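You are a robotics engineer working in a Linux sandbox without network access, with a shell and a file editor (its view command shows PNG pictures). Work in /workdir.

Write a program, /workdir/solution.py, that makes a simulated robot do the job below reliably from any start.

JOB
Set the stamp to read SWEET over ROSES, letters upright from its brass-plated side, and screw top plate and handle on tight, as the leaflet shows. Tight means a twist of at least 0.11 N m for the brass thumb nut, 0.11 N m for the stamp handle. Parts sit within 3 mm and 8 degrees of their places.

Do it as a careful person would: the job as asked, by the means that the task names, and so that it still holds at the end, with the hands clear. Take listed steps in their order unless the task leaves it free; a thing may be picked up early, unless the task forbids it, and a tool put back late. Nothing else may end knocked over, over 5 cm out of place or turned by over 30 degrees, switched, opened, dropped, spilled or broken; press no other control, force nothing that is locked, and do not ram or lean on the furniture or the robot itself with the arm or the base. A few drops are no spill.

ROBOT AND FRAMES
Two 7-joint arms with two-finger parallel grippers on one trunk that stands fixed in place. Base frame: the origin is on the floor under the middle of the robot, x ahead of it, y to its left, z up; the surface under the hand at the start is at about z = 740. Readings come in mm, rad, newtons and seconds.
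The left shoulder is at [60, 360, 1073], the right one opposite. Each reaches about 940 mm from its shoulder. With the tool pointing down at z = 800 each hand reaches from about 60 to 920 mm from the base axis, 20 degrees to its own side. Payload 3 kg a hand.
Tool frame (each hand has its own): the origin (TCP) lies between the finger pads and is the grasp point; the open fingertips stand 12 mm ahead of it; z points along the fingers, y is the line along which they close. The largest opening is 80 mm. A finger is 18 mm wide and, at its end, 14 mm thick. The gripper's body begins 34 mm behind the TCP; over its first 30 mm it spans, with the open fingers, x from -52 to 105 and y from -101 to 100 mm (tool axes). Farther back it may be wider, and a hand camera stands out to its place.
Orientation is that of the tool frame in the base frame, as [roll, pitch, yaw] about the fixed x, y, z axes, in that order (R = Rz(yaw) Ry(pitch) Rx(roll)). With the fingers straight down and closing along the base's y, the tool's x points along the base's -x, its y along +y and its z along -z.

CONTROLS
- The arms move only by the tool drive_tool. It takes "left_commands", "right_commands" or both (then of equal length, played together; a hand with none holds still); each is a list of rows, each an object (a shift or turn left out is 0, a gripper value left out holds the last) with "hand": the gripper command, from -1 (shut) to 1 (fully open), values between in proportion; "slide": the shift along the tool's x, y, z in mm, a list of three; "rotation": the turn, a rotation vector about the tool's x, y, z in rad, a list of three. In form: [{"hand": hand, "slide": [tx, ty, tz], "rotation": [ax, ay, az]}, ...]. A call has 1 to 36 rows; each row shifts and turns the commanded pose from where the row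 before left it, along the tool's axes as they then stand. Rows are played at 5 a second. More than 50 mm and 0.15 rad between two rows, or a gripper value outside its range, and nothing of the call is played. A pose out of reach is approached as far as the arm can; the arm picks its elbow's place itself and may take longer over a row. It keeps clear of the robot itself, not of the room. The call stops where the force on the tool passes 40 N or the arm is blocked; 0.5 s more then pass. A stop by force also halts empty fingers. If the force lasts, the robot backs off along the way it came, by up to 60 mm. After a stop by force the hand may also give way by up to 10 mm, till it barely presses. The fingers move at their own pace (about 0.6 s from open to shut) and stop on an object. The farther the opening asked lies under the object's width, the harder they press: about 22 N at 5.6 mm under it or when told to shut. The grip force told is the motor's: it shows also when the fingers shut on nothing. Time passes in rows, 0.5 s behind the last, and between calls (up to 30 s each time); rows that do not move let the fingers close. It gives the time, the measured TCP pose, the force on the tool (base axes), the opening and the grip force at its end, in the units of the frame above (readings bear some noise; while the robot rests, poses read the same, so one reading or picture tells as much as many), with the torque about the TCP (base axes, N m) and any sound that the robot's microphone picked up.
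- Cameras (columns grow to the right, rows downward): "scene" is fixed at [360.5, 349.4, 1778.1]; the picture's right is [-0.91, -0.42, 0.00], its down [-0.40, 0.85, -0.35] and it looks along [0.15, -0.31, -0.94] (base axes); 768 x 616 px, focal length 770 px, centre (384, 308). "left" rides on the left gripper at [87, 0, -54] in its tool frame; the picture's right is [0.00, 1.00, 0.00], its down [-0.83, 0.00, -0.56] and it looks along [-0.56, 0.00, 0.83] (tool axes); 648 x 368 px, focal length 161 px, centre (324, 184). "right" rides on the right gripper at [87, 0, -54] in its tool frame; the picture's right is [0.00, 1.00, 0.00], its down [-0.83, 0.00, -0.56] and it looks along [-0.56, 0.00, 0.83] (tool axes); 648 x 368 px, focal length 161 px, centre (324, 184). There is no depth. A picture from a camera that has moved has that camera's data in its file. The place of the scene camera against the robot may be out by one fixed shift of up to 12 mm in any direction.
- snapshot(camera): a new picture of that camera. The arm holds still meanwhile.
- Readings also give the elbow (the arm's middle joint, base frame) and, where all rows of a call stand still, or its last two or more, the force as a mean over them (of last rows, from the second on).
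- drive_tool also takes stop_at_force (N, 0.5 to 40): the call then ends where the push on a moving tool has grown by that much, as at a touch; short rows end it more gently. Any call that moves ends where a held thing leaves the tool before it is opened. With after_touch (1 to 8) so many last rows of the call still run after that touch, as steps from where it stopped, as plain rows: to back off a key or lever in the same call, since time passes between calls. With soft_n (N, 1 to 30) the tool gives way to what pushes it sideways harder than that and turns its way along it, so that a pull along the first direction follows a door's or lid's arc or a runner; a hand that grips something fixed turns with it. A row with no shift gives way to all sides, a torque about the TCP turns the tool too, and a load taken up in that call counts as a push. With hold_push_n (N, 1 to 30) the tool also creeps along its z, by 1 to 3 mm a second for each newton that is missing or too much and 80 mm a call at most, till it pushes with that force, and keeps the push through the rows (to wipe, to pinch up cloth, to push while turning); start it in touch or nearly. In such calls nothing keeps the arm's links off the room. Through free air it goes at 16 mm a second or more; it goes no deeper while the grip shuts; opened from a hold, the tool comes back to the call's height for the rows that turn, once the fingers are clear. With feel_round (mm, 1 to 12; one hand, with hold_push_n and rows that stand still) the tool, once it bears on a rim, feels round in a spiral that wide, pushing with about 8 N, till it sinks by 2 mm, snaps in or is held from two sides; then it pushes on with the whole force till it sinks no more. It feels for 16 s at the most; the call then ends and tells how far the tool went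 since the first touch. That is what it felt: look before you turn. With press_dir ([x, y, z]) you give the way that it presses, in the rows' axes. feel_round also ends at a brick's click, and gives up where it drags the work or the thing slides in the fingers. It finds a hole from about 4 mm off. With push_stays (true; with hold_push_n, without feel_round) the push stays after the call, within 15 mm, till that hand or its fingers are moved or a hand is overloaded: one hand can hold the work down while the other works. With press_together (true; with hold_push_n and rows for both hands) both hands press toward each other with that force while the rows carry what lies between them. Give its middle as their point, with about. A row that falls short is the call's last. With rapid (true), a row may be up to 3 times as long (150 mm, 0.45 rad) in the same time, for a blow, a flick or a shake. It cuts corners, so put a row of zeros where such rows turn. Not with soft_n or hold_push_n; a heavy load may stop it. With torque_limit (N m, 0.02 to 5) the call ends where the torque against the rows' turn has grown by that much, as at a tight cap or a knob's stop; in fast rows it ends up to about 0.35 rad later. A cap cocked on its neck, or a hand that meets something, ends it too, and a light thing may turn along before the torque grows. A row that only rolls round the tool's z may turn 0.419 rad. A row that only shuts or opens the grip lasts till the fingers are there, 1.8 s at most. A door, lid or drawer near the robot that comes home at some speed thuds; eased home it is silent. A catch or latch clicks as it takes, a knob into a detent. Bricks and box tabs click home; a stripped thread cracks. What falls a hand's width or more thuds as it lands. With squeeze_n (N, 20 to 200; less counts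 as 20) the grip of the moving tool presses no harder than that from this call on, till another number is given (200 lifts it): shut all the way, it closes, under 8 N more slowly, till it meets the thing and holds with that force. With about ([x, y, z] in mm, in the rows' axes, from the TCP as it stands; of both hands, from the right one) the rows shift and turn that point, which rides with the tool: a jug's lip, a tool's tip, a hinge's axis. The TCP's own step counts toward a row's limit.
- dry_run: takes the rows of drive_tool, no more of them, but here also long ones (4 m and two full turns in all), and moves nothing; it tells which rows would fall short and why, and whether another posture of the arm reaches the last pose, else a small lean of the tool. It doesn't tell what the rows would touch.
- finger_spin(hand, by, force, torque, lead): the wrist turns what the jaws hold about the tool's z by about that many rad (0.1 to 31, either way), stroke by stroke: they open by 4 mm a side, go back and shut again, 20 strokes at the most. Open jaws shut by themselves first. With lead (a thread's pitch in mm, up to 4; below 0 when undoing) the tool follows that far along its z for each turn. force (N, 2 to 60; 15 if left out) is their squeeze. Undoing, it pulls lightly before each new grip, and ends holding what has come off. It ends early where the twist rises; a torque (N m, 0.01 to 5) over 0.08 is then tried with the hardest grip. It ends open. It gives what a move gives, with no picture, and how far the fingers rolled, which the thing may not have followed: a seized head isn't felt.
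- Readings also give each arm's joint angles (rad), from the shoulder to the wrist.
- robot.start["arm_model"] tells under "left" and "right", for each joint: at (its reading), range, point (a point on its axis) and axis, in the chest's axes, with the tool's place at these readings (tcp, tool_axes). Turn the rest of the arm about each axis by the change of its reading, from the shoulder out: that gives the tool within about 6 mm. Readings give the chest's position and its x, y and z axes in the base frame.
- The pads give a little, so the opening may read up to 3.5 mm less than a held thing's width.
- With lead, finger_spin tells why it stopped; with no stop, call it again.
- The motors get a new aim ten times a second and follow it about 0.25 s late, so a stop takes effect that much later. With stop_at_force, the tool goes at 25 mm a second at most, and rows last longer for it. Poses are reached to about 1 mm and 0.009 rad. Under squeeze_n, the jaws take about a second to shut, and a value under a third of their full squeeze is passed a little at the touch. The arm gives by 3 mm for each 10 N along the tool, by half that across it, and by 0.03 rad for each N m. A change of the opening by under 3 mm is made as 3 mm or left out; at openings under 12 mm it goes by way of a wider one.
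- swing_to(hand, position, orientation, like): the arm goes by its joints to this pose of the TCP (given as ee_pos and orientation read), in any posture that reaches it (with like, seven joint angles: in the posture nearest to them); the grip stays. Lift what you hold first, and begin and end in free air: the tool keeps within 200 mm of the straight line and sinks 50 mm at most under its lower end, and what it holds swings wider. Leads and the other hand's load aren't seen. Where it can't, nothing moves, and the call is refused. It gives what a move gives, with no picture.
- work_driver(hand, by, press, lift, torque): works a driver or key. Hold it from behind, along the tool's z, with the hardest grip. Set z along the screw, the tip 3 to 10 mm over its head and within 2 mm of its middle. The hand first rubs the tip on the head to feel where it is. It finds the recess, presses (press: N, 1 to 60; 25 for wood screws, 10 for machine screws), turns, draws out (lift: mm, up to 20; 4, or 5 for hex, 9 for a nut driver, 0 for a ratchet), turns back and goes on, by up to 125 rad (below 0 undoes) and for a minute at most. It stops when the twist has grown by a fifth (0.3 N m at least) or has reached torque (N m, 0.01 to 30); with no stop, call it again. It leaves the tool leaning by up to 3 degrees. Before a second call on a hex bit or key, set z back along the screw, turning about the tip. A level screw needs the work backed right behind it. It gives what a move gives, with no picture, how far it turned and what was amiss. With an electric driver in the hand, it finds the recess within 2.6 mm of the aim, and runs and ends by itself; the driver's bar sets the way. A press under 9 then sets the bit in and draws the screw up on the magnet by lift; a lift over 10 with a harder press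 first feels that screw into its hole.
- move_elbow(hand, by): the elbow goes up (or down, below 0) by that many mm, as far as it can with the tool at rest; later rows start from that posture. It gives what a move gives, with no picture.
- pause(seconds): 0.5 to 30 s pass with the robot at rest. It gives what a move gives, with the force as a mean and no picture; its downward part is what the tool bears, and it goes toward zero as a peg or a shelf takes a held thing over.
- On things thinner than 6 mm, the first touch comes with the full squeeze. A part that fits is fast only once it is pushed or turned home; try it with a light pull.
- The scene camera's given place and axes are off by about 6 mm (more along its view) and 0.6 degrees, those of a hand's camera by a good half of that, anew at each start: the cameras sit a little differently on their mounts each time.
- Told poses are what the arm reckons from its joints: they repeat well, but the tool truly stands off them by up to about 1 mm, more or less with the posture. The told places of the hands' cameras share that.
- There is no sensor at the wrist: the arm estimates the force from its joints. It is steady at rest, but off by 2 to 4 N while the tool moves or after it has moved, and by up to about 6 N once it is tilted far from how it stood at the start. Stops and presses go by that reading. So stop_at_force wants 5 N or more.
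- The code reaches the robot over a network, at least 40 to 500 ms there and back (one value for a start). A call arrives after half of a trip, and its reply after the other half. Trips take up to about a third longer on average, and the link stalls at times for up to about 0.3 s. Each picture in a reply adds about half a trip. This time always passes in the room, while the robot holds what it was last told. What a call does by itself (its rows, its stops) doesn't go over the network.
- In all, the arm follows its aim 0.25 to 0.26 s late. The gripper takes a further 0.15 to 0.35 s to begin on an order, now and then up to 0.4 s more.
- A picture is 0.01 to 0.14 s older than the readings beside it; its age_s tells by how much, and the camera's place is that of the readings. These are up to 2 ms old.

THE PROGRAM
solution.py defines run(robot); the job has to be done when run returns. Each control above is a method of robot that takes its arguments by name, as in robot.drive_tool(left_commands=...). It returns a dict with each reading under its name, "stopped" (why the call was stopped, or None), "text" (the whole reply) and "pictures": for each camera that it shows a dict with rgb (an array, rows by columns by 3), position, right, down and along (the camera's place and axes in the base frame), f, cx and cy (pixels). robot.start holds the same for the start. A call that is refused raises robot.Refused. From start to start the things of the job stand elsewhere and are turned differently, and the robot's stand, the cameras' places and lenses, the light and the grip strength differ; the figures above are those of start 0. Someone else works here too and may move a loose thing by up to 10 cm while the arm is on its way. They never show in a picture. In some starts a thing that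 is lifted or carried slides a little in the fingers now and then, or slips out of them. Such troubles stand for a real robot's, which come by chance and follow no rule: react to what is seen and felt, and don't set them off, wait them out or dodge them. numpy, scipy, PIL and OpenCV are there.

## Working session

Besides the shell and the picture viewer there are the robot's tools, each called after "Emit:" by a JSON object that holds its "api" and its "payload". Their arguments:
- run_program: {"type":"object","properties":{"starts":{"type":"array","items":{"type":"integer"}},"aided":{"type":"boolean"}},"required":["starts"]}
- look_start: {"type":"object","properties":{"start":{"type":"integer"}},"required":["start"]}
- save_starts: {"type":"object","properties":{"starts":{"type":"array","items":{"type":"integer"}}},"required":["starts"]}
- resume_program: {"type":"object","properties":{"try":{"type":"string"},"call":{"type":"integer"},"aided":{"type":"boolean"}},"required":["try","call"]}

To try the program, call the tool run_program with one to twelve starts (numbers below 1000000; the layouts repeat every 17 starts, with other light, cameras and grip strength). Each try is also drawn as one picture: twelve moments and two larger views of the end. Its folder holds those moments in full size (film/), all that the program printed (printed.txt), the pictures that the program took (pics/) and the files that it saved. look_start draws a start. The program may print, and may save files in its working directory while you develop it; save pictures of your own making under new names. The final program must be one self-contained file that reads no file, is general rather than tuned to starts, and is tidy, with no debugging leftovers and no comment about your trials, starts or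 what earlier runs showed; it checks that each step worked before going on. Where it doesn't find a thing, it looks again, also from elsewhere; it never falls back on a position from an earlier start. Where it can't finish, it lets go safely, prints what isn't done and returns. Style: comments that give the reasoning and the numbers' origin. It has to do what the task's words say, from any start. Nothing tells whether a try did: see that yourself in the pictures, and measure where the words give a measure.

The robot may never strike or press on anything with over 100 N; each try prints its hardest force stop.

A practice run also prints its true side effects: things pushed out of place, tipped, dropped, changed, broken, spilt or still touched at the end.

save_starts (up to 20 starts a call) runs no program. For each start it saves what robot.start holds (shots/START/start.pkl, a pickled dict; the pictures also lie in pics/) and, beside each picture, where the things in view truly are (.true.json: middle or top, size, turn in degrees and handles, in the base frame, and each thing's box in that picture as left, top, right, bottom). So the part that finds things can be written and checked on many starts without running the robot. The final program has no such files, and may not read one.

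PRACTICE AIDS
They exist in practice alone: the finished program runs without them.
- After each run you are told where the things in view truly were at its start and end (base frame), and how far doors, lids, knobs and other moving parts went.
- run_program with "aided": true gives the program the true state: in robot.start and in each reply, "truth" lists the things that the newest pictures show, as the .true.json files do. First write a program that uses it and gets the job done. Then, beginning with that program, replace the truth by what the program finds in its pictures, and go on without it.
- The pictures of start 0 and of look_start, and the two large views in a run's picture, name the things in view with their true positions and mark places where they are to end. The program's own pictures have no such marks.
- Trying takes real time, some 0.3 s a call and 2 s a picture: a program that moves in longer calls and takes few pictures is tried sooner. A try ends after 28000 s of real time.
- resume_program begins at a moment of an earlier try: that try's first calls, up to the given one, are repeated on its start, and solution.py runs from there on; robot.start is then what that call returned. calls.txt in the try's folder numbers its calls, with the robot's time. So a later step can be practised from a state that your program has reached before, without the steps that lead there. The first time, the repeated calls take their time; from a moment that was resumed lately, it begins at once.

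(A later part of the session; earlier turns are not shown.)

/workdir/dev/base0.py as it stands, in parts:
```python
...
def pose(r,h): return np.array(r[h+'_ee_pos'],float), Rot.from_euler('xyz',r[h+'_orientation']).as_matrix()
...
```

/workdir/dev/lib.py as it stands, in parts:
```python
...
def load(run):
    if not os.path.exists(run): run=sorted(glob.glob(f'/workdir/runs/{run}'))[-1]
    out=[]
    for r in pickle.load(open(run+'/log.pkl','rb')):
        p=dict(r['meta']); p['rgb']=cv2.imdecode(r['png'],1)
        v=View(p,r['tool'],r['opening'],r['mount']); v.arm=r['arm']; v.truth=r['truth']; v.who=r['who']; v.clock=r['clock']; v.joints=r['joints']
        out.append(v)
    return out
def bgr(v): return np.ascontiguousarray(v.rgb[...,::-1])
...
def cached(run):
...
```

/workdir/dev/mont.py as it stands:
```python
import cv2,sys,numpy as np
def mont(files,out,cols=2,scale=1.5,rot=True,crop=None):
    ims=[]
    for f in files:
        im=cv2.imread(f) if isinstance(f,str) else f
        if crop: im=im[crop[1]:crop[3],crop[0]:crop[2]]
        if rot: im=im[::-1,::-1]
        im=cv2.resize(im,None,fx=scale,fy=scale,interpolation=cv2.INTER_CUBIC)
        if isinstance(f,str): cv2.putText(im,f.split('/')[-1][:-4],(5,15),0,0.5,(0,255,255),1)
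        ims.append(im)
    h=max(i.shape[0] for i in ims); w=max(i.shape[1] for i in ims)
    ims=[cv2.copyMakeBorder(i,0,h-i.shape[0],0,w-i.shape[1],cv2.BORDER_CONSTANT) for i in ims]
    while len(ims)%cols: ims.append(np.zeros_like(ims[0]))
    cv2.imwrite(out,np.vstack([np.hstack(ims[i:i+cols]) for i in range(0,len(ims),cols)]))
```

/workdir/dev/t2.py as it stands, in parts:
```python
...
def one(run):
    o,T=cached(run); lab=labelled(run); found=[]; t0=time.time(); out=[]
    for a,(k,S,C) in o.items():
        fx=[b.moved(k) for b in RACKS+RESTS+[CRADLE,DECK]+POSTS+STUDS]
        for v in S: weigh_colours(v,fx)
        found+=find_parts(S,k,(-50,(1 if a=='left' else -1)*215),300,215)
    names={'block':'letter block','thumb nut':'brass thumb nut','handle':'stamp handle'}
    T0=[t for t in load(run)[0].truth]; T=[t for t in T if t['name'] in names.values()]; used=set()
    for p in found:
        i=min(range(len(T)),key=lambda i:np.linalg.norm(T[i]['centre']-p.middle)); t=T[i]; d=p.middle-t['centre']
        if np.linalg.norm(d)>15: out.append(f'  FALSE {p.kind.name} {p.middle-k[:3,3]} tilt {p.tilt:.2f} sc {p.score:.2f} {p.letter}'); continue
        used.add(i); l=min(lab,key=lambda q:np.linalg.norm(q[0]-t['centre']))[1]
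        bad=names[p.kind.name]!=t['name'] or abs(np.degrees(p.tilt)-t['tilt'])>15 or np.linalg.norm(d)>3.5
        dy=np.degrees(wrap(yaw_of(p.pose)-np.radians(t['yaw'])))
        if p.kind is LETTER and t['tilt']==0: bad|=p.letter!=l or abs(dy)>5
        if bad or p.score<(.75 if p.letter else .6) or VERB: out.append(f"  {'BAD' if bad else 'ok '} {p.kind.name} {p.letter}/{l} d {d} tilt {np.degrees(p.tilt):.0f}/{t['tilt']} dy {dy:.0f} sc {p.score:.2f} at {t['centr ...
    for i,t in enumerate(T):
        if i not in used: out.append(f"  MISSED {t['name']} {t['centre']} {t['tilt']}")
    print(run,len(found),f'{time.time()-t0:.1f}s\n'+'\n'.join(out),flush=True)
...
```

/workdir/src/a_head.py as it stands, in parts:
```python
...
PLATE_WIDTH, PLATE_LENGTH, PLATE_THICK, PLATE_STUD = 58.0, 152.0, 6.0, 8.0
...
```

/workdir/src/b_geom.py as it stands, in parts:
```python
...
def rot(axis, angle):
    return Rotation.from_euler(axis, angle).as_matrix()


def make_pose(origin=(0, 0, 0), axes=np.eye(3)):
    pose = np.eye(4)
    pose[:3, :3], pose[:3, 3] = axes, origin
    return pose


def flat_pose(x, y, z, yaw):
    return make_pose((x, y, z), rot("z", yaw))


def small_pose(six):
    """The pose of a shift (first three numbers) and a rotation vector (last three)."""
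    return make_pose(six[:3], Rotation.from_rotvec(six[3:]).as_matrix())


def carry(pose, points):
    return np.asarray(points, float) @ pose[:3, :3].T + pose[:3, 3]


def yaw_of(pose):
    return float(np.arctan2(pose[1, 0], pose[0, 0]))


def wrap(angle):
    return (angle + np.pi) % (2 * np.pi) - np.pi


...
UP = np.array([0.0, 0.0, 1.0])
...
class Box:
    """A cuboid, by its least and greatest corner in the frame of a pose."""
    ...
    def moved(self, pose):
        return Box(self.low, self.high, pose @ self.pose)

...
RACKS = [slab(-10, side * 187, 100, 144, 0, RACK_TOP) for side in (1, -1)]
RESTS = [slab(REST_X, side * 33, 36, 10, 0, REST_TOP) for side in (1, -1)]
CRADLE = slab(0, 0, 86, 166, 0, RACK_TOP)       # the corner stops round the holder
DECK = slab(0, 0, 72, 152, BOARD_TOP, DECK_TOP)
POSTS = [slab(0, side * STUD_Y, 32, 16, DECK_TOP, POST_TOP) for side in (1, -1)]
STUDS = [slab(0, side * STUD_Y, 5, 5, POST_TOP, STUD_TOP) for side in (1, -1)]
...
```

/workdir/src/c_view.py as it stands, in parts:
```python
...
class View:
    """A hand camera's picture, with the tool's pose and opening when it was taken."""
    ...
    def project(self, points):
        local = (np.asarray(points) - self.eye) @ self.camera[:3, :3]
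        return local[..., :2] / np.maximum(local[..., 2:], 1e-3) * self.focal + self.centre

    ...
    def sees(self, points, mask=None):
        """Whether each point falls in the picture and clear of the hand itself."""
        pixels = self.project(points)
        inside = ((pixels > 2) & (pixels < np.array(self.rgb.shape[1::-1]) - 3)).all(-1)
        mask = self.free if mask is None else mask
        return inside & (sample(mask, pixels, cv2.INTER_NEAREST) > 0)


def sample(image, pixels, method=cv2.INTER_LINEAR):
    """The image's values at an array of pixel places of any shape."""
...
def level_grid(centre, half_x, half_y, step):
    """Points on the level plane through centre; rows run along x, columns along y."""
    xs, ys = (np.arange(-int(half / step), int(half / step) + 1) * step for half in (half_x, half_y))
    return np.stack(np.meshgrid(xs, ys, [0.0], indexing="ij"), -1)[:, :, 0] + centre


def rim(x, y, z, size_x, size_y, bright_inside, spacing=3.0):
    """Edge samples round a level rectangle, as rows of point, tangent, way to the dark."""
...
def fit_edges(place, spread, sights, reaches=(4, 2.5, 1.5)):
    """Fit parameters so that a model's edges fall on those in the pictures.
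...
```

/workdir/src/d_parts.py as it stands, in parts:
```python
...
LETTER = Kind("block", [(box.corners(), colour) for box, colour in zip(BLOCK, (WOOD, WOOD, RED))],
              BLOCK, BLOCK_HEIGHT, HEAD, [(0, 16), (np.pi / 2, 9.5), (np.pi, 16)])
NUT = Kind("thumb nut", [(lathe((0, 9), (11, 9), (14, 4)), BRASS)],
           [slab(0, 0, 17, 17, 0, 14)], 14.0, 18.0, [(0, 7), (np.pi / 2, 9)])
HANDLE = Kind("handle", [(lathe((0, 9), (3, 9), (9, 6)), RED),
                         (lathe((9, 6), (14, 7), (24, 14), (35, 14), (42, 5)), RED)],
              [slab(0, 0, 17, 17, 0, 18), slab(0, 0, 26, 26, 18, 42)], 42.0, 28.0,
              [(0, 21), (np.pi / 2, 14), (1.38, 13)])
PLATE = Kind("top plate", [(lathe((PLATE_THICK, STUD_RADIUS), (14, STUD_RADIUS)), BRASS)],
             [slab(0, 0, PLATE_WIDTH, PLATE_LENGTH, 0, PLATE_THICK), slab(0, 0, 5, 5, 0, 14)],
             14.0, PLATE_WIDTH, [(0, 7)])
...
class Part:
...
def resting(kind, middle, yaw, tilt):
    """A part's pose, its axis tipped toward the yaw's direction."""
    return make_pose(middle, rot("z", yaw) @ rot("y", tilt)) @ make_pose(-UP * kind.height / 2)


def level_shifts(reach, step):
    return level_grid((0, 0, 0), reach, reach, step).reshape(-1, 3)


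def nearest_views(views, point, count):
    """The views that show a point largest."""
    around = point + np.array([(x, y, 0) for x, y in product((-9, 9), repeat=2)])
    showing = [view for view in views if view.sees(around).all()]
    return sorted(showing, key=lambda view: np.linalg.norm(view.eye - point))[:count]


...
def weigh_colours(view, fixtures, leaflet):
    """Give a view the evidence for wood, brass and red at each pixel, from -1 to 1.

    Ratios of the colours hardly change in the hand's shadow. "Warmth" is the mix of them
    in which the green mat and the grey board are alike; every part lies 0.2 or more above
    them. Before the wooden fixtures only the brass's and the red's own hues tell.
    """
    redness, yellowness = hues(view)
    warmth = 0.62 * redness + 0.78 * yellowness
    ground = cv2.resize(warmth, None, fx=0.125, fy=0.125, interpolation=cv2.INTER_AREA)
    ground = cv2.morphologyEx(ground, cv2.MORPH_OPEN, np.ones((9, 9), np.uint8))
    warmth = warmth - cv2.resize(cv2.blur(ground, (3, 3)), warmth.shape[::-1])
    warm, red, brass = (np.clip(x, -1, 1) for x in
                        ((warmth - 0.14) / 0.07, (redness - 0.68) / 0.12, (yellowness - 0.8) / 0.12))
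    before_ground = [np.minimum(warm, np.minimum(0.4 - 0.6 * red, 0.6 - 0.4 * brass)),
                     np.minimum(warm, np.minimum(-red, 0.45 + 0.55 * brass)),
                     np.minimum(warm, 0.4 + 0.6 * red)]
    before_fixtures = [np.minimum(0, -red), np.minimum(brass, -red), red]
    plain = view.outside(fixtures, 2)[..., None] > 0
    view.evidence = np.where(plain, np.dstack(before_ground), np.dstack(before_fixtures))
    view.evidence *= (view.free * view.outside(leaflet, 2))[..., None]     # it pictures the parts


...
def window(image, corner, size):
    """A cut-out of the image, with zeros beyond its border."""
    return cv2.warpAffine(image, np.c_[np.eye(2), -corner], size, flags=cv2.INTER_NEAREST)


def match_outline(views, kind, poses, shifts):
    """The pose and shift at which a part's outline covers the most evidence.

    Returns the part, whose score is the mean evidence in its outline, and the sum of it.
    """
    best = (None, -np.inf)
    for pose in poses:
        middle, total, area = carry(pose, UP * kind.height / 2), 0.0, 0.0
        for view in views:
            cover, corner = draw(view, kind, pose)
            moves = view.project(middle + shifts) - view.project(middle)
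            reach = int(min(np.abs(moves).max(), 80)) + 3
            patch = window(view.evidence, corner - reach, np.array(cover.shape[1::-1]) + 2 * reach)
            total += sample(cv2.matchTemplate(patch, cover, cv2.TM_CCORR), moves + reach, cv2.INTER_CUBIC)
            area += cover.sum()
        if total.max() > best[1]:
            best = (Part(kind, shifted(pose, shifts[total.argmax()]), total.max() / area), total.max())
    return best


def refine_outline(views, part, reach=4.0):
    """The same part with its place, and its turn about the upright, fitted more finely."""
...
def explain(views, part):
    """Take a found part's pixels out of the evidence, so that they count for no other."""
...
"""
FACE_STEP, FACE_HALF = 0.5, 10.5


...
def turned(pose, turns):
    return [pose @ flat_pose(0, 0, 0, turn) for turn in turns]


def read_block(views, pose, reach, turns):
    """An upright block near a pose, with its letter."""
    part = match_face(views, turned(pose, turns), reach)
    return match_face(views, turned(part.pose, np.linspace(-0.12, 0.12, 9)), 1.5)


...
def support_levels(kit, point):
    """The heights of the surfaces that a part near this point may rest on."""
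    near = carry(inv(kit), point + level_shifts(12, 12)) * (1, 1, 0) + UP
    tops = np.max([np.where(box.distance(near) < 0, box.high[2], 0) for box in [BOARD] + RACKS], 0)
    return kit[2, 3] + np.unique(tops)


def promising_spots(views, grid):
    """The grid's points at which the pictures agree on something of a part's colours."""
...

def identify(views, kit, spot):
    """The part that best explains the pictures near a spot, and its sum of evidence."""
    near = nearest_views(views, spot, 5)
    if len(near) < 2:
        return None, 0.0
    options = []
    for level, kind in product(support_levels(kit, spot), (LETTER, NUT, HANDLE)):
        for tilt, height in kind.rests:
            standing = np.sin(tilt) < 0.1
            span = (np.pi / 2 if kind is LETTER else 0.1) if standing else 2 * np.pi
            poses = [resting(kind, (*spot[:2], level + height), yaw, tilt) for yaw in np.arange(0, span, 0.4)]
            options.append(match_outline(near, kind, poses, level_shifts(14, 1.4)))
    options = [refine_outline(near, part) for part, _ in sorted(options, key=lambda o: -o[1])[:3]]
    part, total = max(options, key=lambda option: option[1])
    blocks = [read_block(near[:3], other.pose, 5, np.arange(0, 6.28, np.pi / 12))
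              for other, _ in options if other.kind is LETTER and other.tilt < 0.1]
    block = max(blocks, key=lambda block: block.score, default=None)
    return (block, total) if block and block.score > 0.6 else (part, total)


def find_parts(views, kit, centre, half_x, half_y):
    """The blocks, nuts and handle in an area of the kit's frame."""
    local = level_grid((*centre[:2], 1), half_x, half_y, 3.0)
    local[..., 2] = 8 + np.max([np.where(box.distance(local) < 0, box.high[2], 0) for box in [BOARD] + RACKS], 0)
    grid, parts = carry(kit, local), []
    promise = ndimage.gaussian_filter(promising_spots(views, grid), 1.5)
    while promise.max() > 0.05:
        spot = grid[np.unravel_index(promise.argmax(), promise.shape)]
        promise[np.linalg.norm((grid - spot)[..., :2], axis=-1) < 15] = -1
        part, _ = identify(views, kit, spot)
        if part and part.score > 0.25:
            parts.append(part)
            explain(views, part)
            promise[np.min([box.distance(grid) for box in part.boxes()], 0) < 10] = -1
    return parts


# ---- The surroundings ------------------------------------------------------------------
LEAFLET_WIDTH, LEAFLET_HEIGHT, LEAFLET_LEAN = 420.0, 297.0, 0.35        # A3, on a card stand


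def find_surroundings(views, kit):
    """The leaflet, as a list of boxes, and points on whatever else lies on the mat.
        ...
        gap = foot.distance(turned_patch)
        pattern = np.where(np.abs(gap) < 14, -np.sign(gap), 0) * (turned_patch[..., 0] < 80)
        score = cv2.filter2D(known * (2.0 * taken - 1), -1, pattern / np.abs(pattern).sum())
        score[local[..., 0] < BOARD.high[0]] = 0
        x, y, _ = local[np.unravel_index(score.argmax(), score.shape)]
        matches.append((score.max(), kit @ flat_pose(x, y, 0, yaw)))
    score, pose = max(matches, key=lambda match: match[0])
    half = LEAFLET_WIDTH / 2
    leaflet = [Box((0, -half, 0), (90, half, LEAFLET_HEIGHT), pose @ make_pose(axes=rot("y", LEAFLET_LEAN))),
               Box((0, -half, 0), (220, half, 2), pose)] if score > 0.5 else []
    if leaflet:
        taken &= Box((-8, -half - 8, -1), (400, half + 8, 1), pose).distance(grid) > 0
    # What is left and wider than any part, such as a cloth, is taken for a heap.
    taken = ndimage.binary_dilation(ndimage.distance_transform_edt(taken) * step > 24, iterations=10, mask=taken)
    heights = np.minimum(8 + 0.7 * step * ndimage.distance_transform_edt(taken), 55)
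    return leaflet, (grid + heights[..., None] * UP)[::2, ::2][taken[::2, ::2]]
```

View /workdir/viz/a.png

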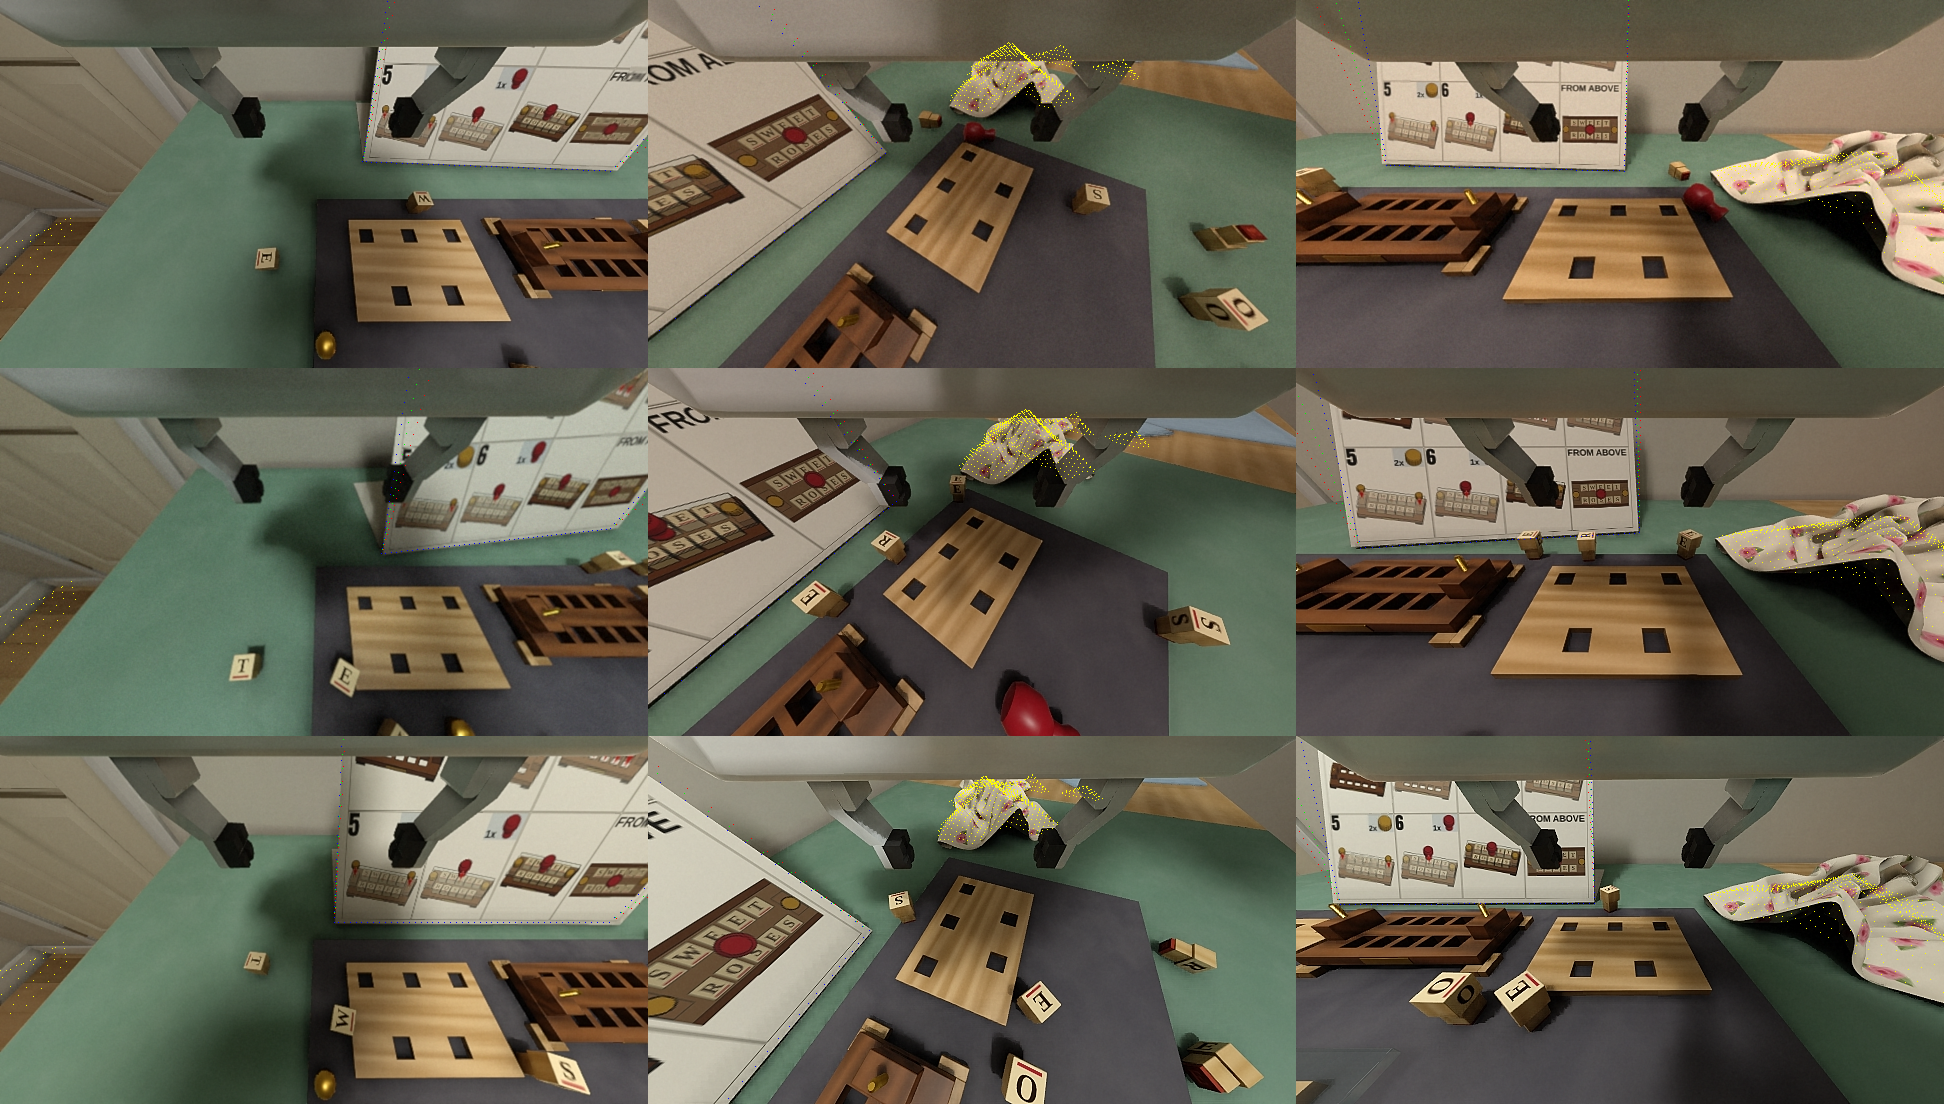

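```bash
cd /workdir; export OMP_NUM_THREADS=1 OPENBLAS_NUM_THREADS=1; python3 - <<'E'
exec(open('dev/lib.py').read())
ims=[]
for s in (34,36,40,44):
    o,T=cached(f'011_start{s}'); k=o['left'][0]; VV=o['left'][1]+o['right'][1]
    lf,cl=find_surroundings(VV,k)
    d=pickle.load(open(f'shots/{s%17}/start.pkl','rb'))
    v=View(d['pictures']['scene'],make_pose((0,0,-1e4)),80,np.zeros(6)); im=bgr(v)
    for a,col in ((.26,(0,0,255)),(.35,(0,255,0)),(.44,(255,0,0))):
        p=lf[1].pose@make_pose(axes=rot('y',a))
        cv2.polylines(im,[v.project(carry(p,[(0,-210,0),(0,210,0),(0,210,297),(0,-210,297)])).astype(np.int32)],True,col,1)
    ims.append(im)
mont(ims,'viz/a.png',2,1,rot=False)
E
```

```text
(no output)
```

View /workdir/viz/a.png

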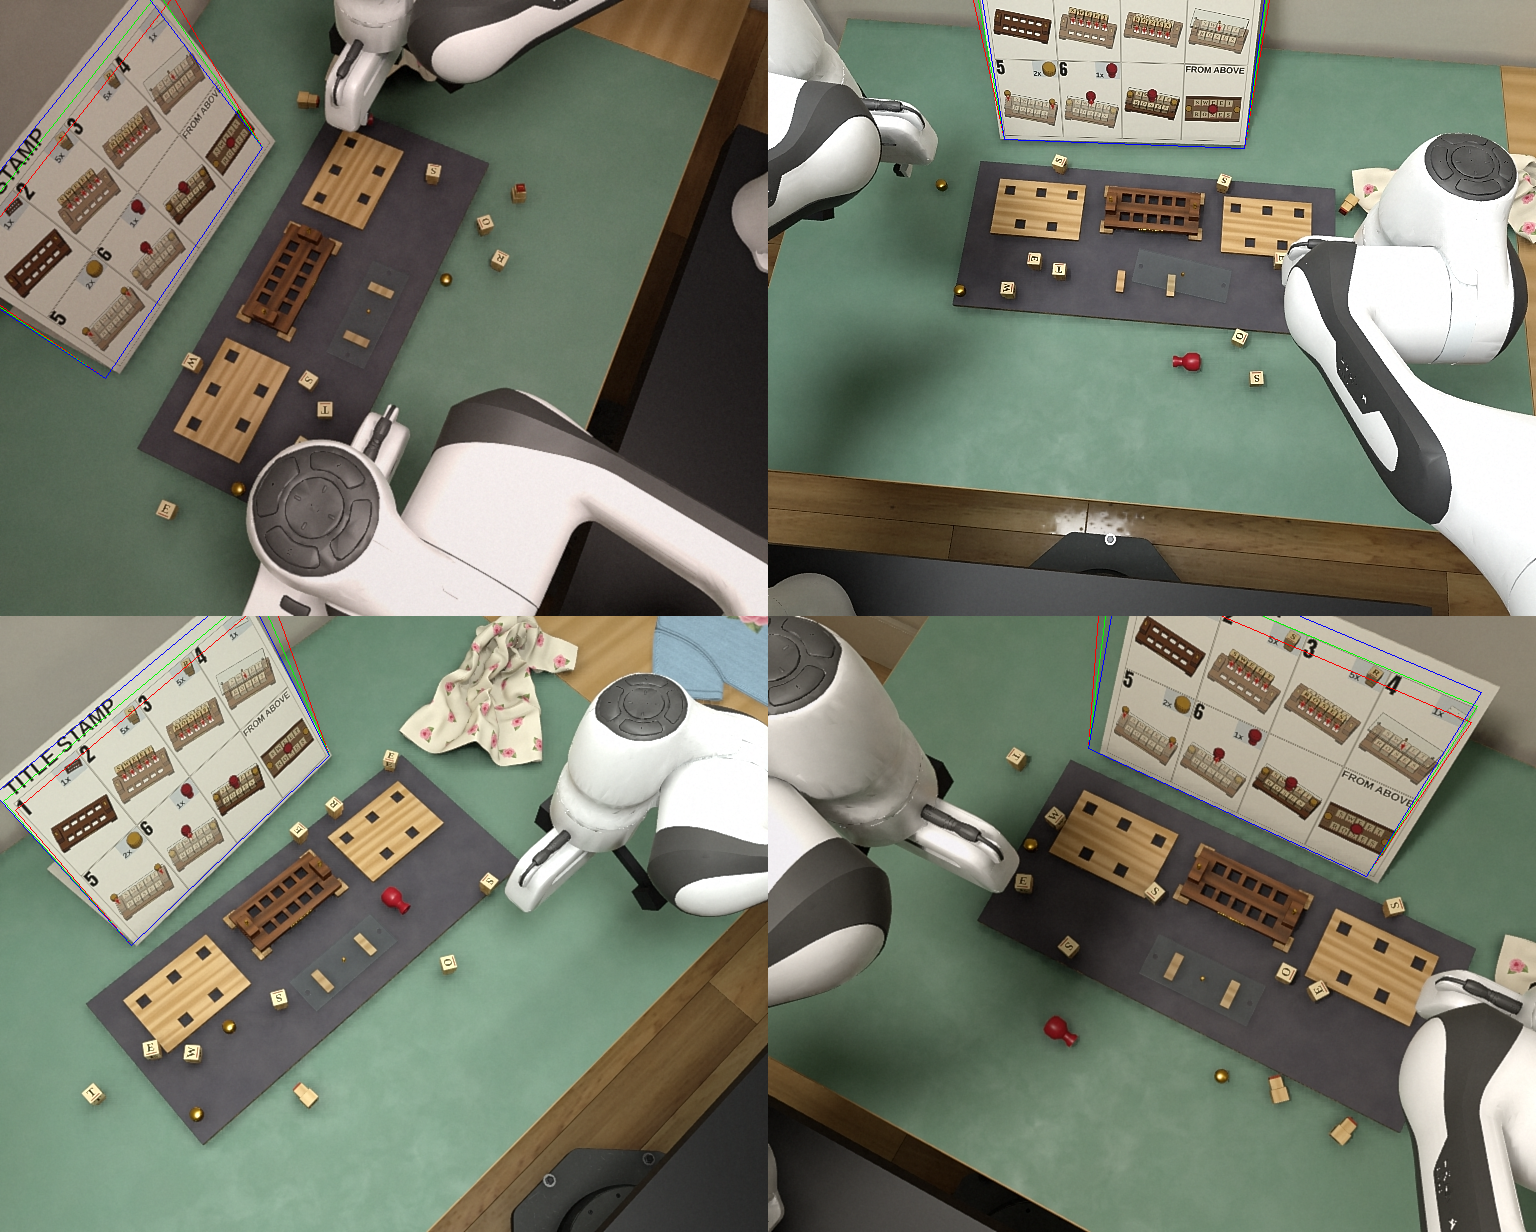

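```bash
cd /workdir; export OMP_NUM_THREADS=1 OPENBLAS_NUM_THREADS=1; python3 - <<'E'
exec(open('dev/lib.py').read())
E_=np.array([[(0,s*210,z),(0,0,1),(0,s,0)] for s in(1,-1) for z in range(10,200,5)]+[[(0,y,2),(0,1,0),(0,0,-1)] for y in range(-200,200,8)],float)
for s in (34,36,40,44,43,39):
    o,T=cached(f'011_start{s}'); k=o['left'][0]; VV=o['left'][1]+o['right'][1]
    lf,cl=find_surroundings(VV,k)
    pl=lambda x: lf[1].pose@flat_pose(x[0],x[1],0,x[2])@make_pose(axes=rot('y',.35+x[3]))
    def sights(p):
        for v in VV: yield v,v.rgb[...,0].astype(np.float32),3,E_[v.sees(carry(p,E_[:,0]))]
    x,sh=fit_edges(pl,(5,5,.02,.1),sights,(8,6,4,3,2)); print(s,x,sh)
    d=pickle.load(open(f'shots/{s%17}/start.pkl','rb'))
    v=View(d['pictures']['scene'],make_pose((0,0,-1e4)),80,np.zeros(6))
    if s==44: print([ (h,v.project(carry(pl(x),(0,-210,h))),v.project(carry(pl(x),(0,-210,0)))) for h in (297,320,340,360)], 'seen',(1500-768,687-616),(1380-768,881-616))
E
```

```text
34 [-1.19 -0.56 -0.    0.12] 0.6401869158878505
36 [-3.17  0.73  0.01  0.13] 0.6633048875096974
40 [-1.82  2.15  0.    0.12] 0.6712433257055682
44 [-4.18 -0.52 -0.01  0.13] 0.6362308254200146
[(297, array([714.43,  77.01]), array([597.47, 264.6 ])), (320, array([726.19,  58.13]), array([597.47, 264.6 ])), (340, array([736.84,  41.05]), array([597.47, 264.6 ])), (360, array([747.91,  23.3 ]), array([597.47, 264.6 ]))] seen (732, 71) (612, 265)
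43 [-1.16  2.   -0.    0.13] 0.718408736349454
39 [-3.83 -2.34  0.01  0.12] 0.6709923664122137
```

```bash
cd /workdir; export OMP_NUM_THREADS=1 OPENBLAS_NUM_THREADS=1; python3 - <<'E'
s=open('src/d_parts.py').read()
s=s.replace("LEAFLET_WIDTH, LEAFLET_HEIGHT, LEAFLET_LEAN = 420.0, 297.0, 0.35        # A3, on a card stand","LEAFLET_WIDTH, LEAFLET_HEIGHT, LEAFLET_LEAN = 420.0, 310.0, 0.46        # on its card stand")
s=s.replace("Box((0, -half, 0), (90, half, LEAFLET_HEIGHT), pose","Box((-4, -half, 0), (150, half, LEAFLET_HEIGHT), pose")
s=s.replace("np.minimum(8 + 0.7 * step *","np.minimum(10 + 1.0 * step *")
a=s.index('def identify('); b=s.index('def find_parts(')
s=s[:a]+'''def identify(views, kit, spot):
    """The part that best explains the pictures near a spot, or None."""
    near = nearest_views(views, spot, 5)
    if len(near) < 2:
        return None
    shifts, options = level_shifts(14, 1.4), []
    for kind in (LETTER, NUT, HANDLE):
        colour = kind.pieces[0][1]
        if np.mean([sample(view.evidence[..., colour], view.project(spot + shifts)) > 0.5 for view in near]) < 0.02:
            continue
        for (tilt, height), level in product(kind.rests, support_levels(kit, spot)):
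            span = 2 * np.pi if np.sin(tilt) > 0.1 else np.pi / 2 if kind is LETTER else 0.1
            poses = [resting(kind, (*spot[:2], level + height), yaw, tilt) for yaw in np.arange(0, span, 0.4)]
            part, total = match_outline(near[:3], kind, poses, shifts)
            options.append((total, part))
            if kind is LETTER and tilt == 0 and part.score > 0.1:
                block = read_block(near[:3], part.pose, 5, np.arange(0, 6.28, np.pi / 12))
                if block.score > LEGIBLE:
                    return block
    options = [refine_outline(near, part) for _, part in sorted(options, key=lambda option: -option[0])[:3]]
    part, _ = max(options, key=lambda option: option[1], default=(None, 0))
    return part if part and part.score > 0.33 else None


'''+s[b:]
s=s.replace('''        part, _ = identify(views, kit, spot)
        if part and part.score > 0.25:''','''        part = identify(views, kit, spot)
        if part:''')
s=s.replace("FACE_STEP, FACE_HALF = 0.5, 10.5","FACE_STEP, FACE_HALF = 0.5, 10.5\nLEGIBLE = 0.62          # real faces correlate by 0.7 or more, other things by 0.5 at most")
s=s.replace('''            patch = window(view.evidence, corner - reach, np.array(cover.shape[1::-1]) + 2 * reach)
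            total += sample(cv2.matchTemplate(patch, cover, cv2.TM_CCORR), moves + reach, cv2.INTER_CUBIC)
''','''            patch = window(view.evidence, corner - reach, np.array(cover.shape[1::-1]) + 2 * reach)
            sums = sum(cv2.matchTemplate(patch[..., c], cover[..., c], cv2.TM_CCORR) for c in colours)
            total += sample(sums, moves + reach, cv2.INTER_CUBIC)
''').replace("    best = (None, -np.inf)\n","    best, colours = (None, -np.inf), {colour for _, colour in kind.pieces}\n")
s=s.replace("np.minimum(0.4 - 0.6 * red, 0.6 - 0.4 * brass)","np.minimum(-red, 0.6 - 0.4 * brass)")
s=s.replace('''

# ---- The surroundings''','''

# ---- The clear plate -------------------------------------------------------------------
PLATE_EDGES = rim(0, 0, PLATE_THICK, PLATE_WIDTH, PLATE_LENGTH, True)


def plate_sights(views, pose):
    """Its edges are faint, and paler or darker by the light: any change of colour counts."""
    for view in views:
        logs = np.log(cv2.GaussianBlur(view.rgb.astype(np.float32), (0, 0), 0.8) + 8)
        yield view, logs, 0.012, PLATE_EDGES[view.sees(carry(pose, PLATE_EDGES[:, 0]))]


def fit_plate(views, pose, spread, reaches=(5, 4, 3, 2, 1.5)):
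    x, share = fit_edges(lambda x: pose @ small_pose(x), spread, lambda p: plate_sights(views, p), reaches)
    return Part(PLATE, pose @ small_pose(x), share)


def find_plate(views, kit, centre, half_x, half_y):
    """The plate in an area of the kit's frame: a speck of brass amid its outline."""
    grids = np.array([carry(kit, level_grid((*centre[:2], z), half_x, half_y, 2.0)) for z in (10, 15, 19, 23, 27)])
    promise, found = promising_spots(views, grids), []
    for _ in range(8):
        spot = grids[np.unravel_index(promise.argmax(), promise.shape)]
        promise[np.linalg.norm((grids - spot)[..., :2], axis=-1) < 12] = -1
        near = nearest_views(views, spot, 5)
        if len(near) < 2:
            continue
        poses = [flat_pose(*(spot + UP * (z - 10)), 0) for z in range(-6, 7, 2)]
        stud = match_outline(near, PLATE, poses, level_shifts(4, 0.5))[0]
        sights = [(view, logs) for view, logs, _, _ in plate_sights(near, stud.pose)]

        def contrast(pose):
            """The colour step across its sides, each taken as a whole."""
            sides = []
            for (view, logs), side in product(sights, np.unique(PLATE_EDGES[:, 2], axis=0)):
                edges = PLATE_EDGES[(PLATE_EDGES[:, 2] == side).all(1)]
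                edges = edges[view.sees(carry(pose, edges[:, 0]))]
                if len(edges) > 8:
                    inner, outer = (sample(logs, view.project(carry(pose, edges[:, 0] + k * side))) for k in (-3, 3))
                    sides.append(min(np.linalg.norm(np.median(inner - outer, 0)), 0.1))
            return np.mean(sides) if sides else 0.0

        guess = max(turned(stud.pose, np.radians(np.arange(0, 180, 3))), key=contrast)
        found.append(fit_plate(near, guess, (1.5, 1.5, 2, 0.1, 0.15, 0.06)))
        found[-1].debug = (stud.score, contrast(guess), contrast(found[-1].pose))
    return found


# ---- The surroundings''')
open('src/d_parts.py','w').write(s)
s=open('dev/t2.py').read()
s=s.replace("    for a,(k,S,C) in o.items():\n","    lf,cl=find_surroundings(o['left'][1]+o['right'][1],o['left'][0])\n    for a,(k,S,C) in o.items():\n").replace("weigh_colours(v,fx)","weigh_colours(v,fx,lf)")
s=s.replace("    names=","""    VV=o['left'][1]+o['right'][1]
    for p in found: explain(VV,p)
    t1=time.time(); pl=find_plate(VV,k,(-125,0),160,200); tp=[t for t in T if 'plate' in t['name']][0]
    for p in pl:
        if p.score>.3 or np.linalg.norm(p.middle-tp['centre'])<10: out.append(f"  plate d {p.middle-tp['centre']} yaw {np.degrees(wrap(2*(yaw_of(p.pose)-np.radians(tp['yaw']+90)))/2):.1f} tilt {np.degrees(p.tilt):.1f}/{tp['tilt']} sh {p.score:.2f} {np.array(p.debug)*100} {time.time()-t1:.1f}s")
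    names=""").replace("(.75 if p.letter else .6)","(.7 if p.letter else .45)")
open('dev/t2.py','w').write(s)
E
python3 dev/t2.py 011_start{34,36,40,39,43,44}
```

```text
011_start36 13 10.5s
  plate d [ 0.21  0.05 -2.54] yaw -0.0 tilt 4.6/5 sh 0.67 [6.94 8.96 9.07] 2.5s
  plate d [-24.56 101.05 -11.  ] yaw 4.0 tilt 0.3/5 sh 0.32 [-47.53   5.57   6.02] 2.5s
  plate d [ -2.02 103.08 -12.66] yaw 87.0 tilt 0.5/5 sh 0.33 [-49.02   6.58   6.62] 2.5s
  plate d [ -1.28   9.47 -15.35] yaw -82.7 tilt 4.2/5 sh 0.36 [-80.01   6.09   6.04] 2.5s
  plate d [120.06 117.37   0.9 ] yaw -16.4 tilt 2.5/5 sh 0.31 [0.94 8.58 7.88] 2.5s
  plate d [115.15  -7.29  -6.21] yaw 36.9 tilt 1.7/5 sh 0.36 [-73.28   9.09   9.21] 2.5s
  plate d [ 75.52 220.91  -6.78] yaw 5.1 tilt 3.6/5 sh 0.37 [-78.46   8.59   8.92] 2.5s
  BAD block None/E d [ 9.88 -7.94 -0.92] tilt 90/90 dy 176 sc 0.80 at [767.0, -380.0, 749.0]
011_start34 13 11.5s
  plate d [ 1.65  0.56 -3.59] yaw 0.2 tilt 3.7/0 sh 0.60 [-19.46   8.06   8.38] 2.7s
  plate d [ -5.91 -46.78 -11.28] yaw 86.2 tilt 6.2/0 sh 0.36 [-61.44   4.57   4.64] 2.7s
  plate d [  3.17 -44.33  -9.22] yaw 0.6 tilt 4.1/0 sh 0.31 [-63.12   6.73   6.61] 2.7s
  plate d [ -6.83  48.42 -12.43] yaw -32.6 tilt 1.7/0 sh 0.33 [-67.63   4.7    4.24] 2.7s
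  plate d [144.06  39.38  -7.46] yaw 2.9 tilt 5.1/0 sh 0.42 [-95.42   7.5    8.61] 2.7s
  plate d [ 16.46  46.99 -12.63] yaw -88.7 tilt 3.7/0 sh 0.45 [-65.75   6.41   6.28] 2.7s
  plate d [138.16 -58.74  -4.57] yaw 7.1 tilt 5.9/0 sh 0.40 [-6.53  8.19  7.92] 2.7s
  plate d [133.71  62.69   6.27] yaw -3.9 tilt 1.7/0 sh 0.43 [19.95  8.81  9.03] 2.7s
011_start39 13 9.8s
  plate d [ 0.32  0.09 -0.44] yaw -0.2 tilt 0.2/0 sh 0.72 [-15.28   8.31   8.33] 2.4s
  plate d [ 16.32  45.69 -11.93] yaw 87.3 tilt 3.0/0 sh 0.38 [-79.52   6.91   6.91] 2.4s
  plate d [  1.18 -43.35  -5.84] yaw -0.1 tilt 7.0/0 sh 0.44 [-65.34   7.08   7.17] 2.4s
  plate d [134.17  59.32   0.21] yaw 38.5 tilt 2.5/0 sh 0.31 [4.57 8.4  8.44] 2.4s
  plate d [135.3  -57.36  -8.45] yaw 9.0 tilt 1.6/0 sh 0.31 [-96.81   8.03   7.73] 2.4s
  plate d [94.29  6.42 -5.59] yaw 9.4 tilt 8.7/0 sh 0.34 [-67.81   8.19   8.89] 2.4s
011_start40 13 12.0s
  plate d [-0.25 -0.17 -2.43] yaw 0.1 tilt 7.6/0 sh 0.77 [-7.15  8.68  9.17] 2.4s
  plate d [ 16.59  46.33 -12.36] yaw -87.9 tilt 1.8/0 sh 0.43 [-61.7   6.6   6.7] 2.4s
  plate d [-11.35  45.05 -14.5 ] yaw -36.7 tilt 5.2/0 sh 0.32 [-64.3    5.14   5.  ] 2.4s
  plate d [ 0.24 43.35 -7.97] yaw -0.1 tilt 3.9/0 sh 0.47 [-60.94   6.21   7.89] 2.5s
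  plate d [  6.21 -48.16 -12.27] yaw 5.7 tilt 9.0/0 sh 0.37 [-73.45   7.28   7.61] 2.5s
  plate d [ -0.01 -44.47 -12.82] yaw -0.0 tilt 1.6/0 sh 0.48 [-71.85   6.48   8.78] 2.5s
  plate d [116.37 -20.34  -3.37] yaw -6.8 tilt 1.0/0 sh 0.34 [-98.38   8.25   8.33] 2.5s
  plate d [132.58  63.89  -6.6 ] yaw 5.4 tilt 1.0/0 sh 0.37 [-74.09   8.48   8.11] 2.5s
  BAD thumb nut None/W d [-0.77 -1.05  2.12] tilt 90/0 dy 30 sc 0.49 at [684.0, 316.0, 756.0]
011_start43 13 9.9s
  plate d [-0.59  0.56 -3.27] yaw -0.2 tilt 7.1/13 sh 0.68 [5.48 7.41 8.7 ] 2.9s
  plate d [ 92.64 -30.3   -4.66] yaw 1.0 tilt 0.2/13 sh 0.53 [-97.42   9.49   9.23] 2.9s
  MISSED stamp handle [583.0, -237.0, 763.0] 89
  MISSED stamp handle [629.0, -213.0, 762.0] 79
011_start44 13 12.0s
  plate d [-0.4   0.26 -3.05] yaw -0.1 tilt 5.4/0 sh 0.65 [-16.4    7.8    7.82] 2.7s
  plate d [  4.77 -43.51  -8.18] yaw 2.0 tilt 2.2/0 sh 0.39 [-64.23   6.44   7.69] 2.7s
  plate d [ -6.36 -45.74 -18.05] yaw -4.1 tilt 6.9/0 sh 0.32 [-67.88   5.18   4.62] 2.7s
  plate d [ 15.55  46.48 -14.31] yaw 90.0 tilt 2.6/0 sh 0.42 [-76.46   6.37   6.57] 2.7s
  plate d [ -0.09  43.81 -10.18] yaw 0.3 tilt 8.1/0 sh 0.39 [-71.87   5.03   6.27] 2.7s
  plate d [134.09 -62.57  -9.75] yaw 9.5 tilt 2.0/0 sh 0.33 [-82.66   7.65   7.86] 2.7s
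  plate d [133.8   60.34   3.  ] yaw -4.2 tilt 2.6/0 sh 0.37 [8.42 9.21 9.11] 2.7s
```

```bash
cd /workdir; export OMP_NUM_THREADS=1 OPENBLAS_NUM_THREADS=1; cat >> dev/lib.py <<'E'
def show(v,parts,c,half=30,sc=6,ev=True):
    p=v.project(c); x0,y0=int(p[0])-half,int(p[1])-half
    im=window(v.rgb,np.array([x0,y0]),(2*half,2*half)).astype(float); im=np.clip(im*230/max(np.percentile(im,99),1),0,255).astype(np.uint8)
    im=cv2.resize(im[...,::-1],None,fx=sc,fy=sc,interpolation=cv2.INTER_CUBIC)
    out=[im]
    if ev:
        e=window(v.evidence,np.array([x0,y0]),(2*half,2*half)); out.append(cv2.resize((e*127+127).astype(np.uint8),None,fx=sc,fy=sc,interpolation=cv2.INTER_NEAREST))
    for im in out:
      for part in parts:
        for pts,_ in part.kind.pieces:
            q=(v.project(carry(part.pose,pts))-(x0,y0)+.5)*sc-.5
            cv2.polylines(im,[cv2.convexHull(q.astype(np.int32))],True,(255,255,0),1)
    return np.vstack(out)
E
python3 - <<'E'
exec(open('dev/lib.py').read())
o,T=cached('011_start36'); k,S,C=o['right']
fx=[b.moved(k) for b in RACKS+RESTS+[CRADLE,DECK]+POSTS+STUDS]
for v in S+C: weigh_colours(v,fx,[])
c=np.array([767.,-380,749]); p=identify(S,k,c); print(p.middle,p.score)
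ims=[show(v,[p],c,28,5) for v in nearest_views(S,c,4)+nearest_views(C,c,2)]
mont(ims,'viz/a.png',6,1,rot=False)
E
```

```text
[ 776.75 -388.04  748.08] 0.80181384
```

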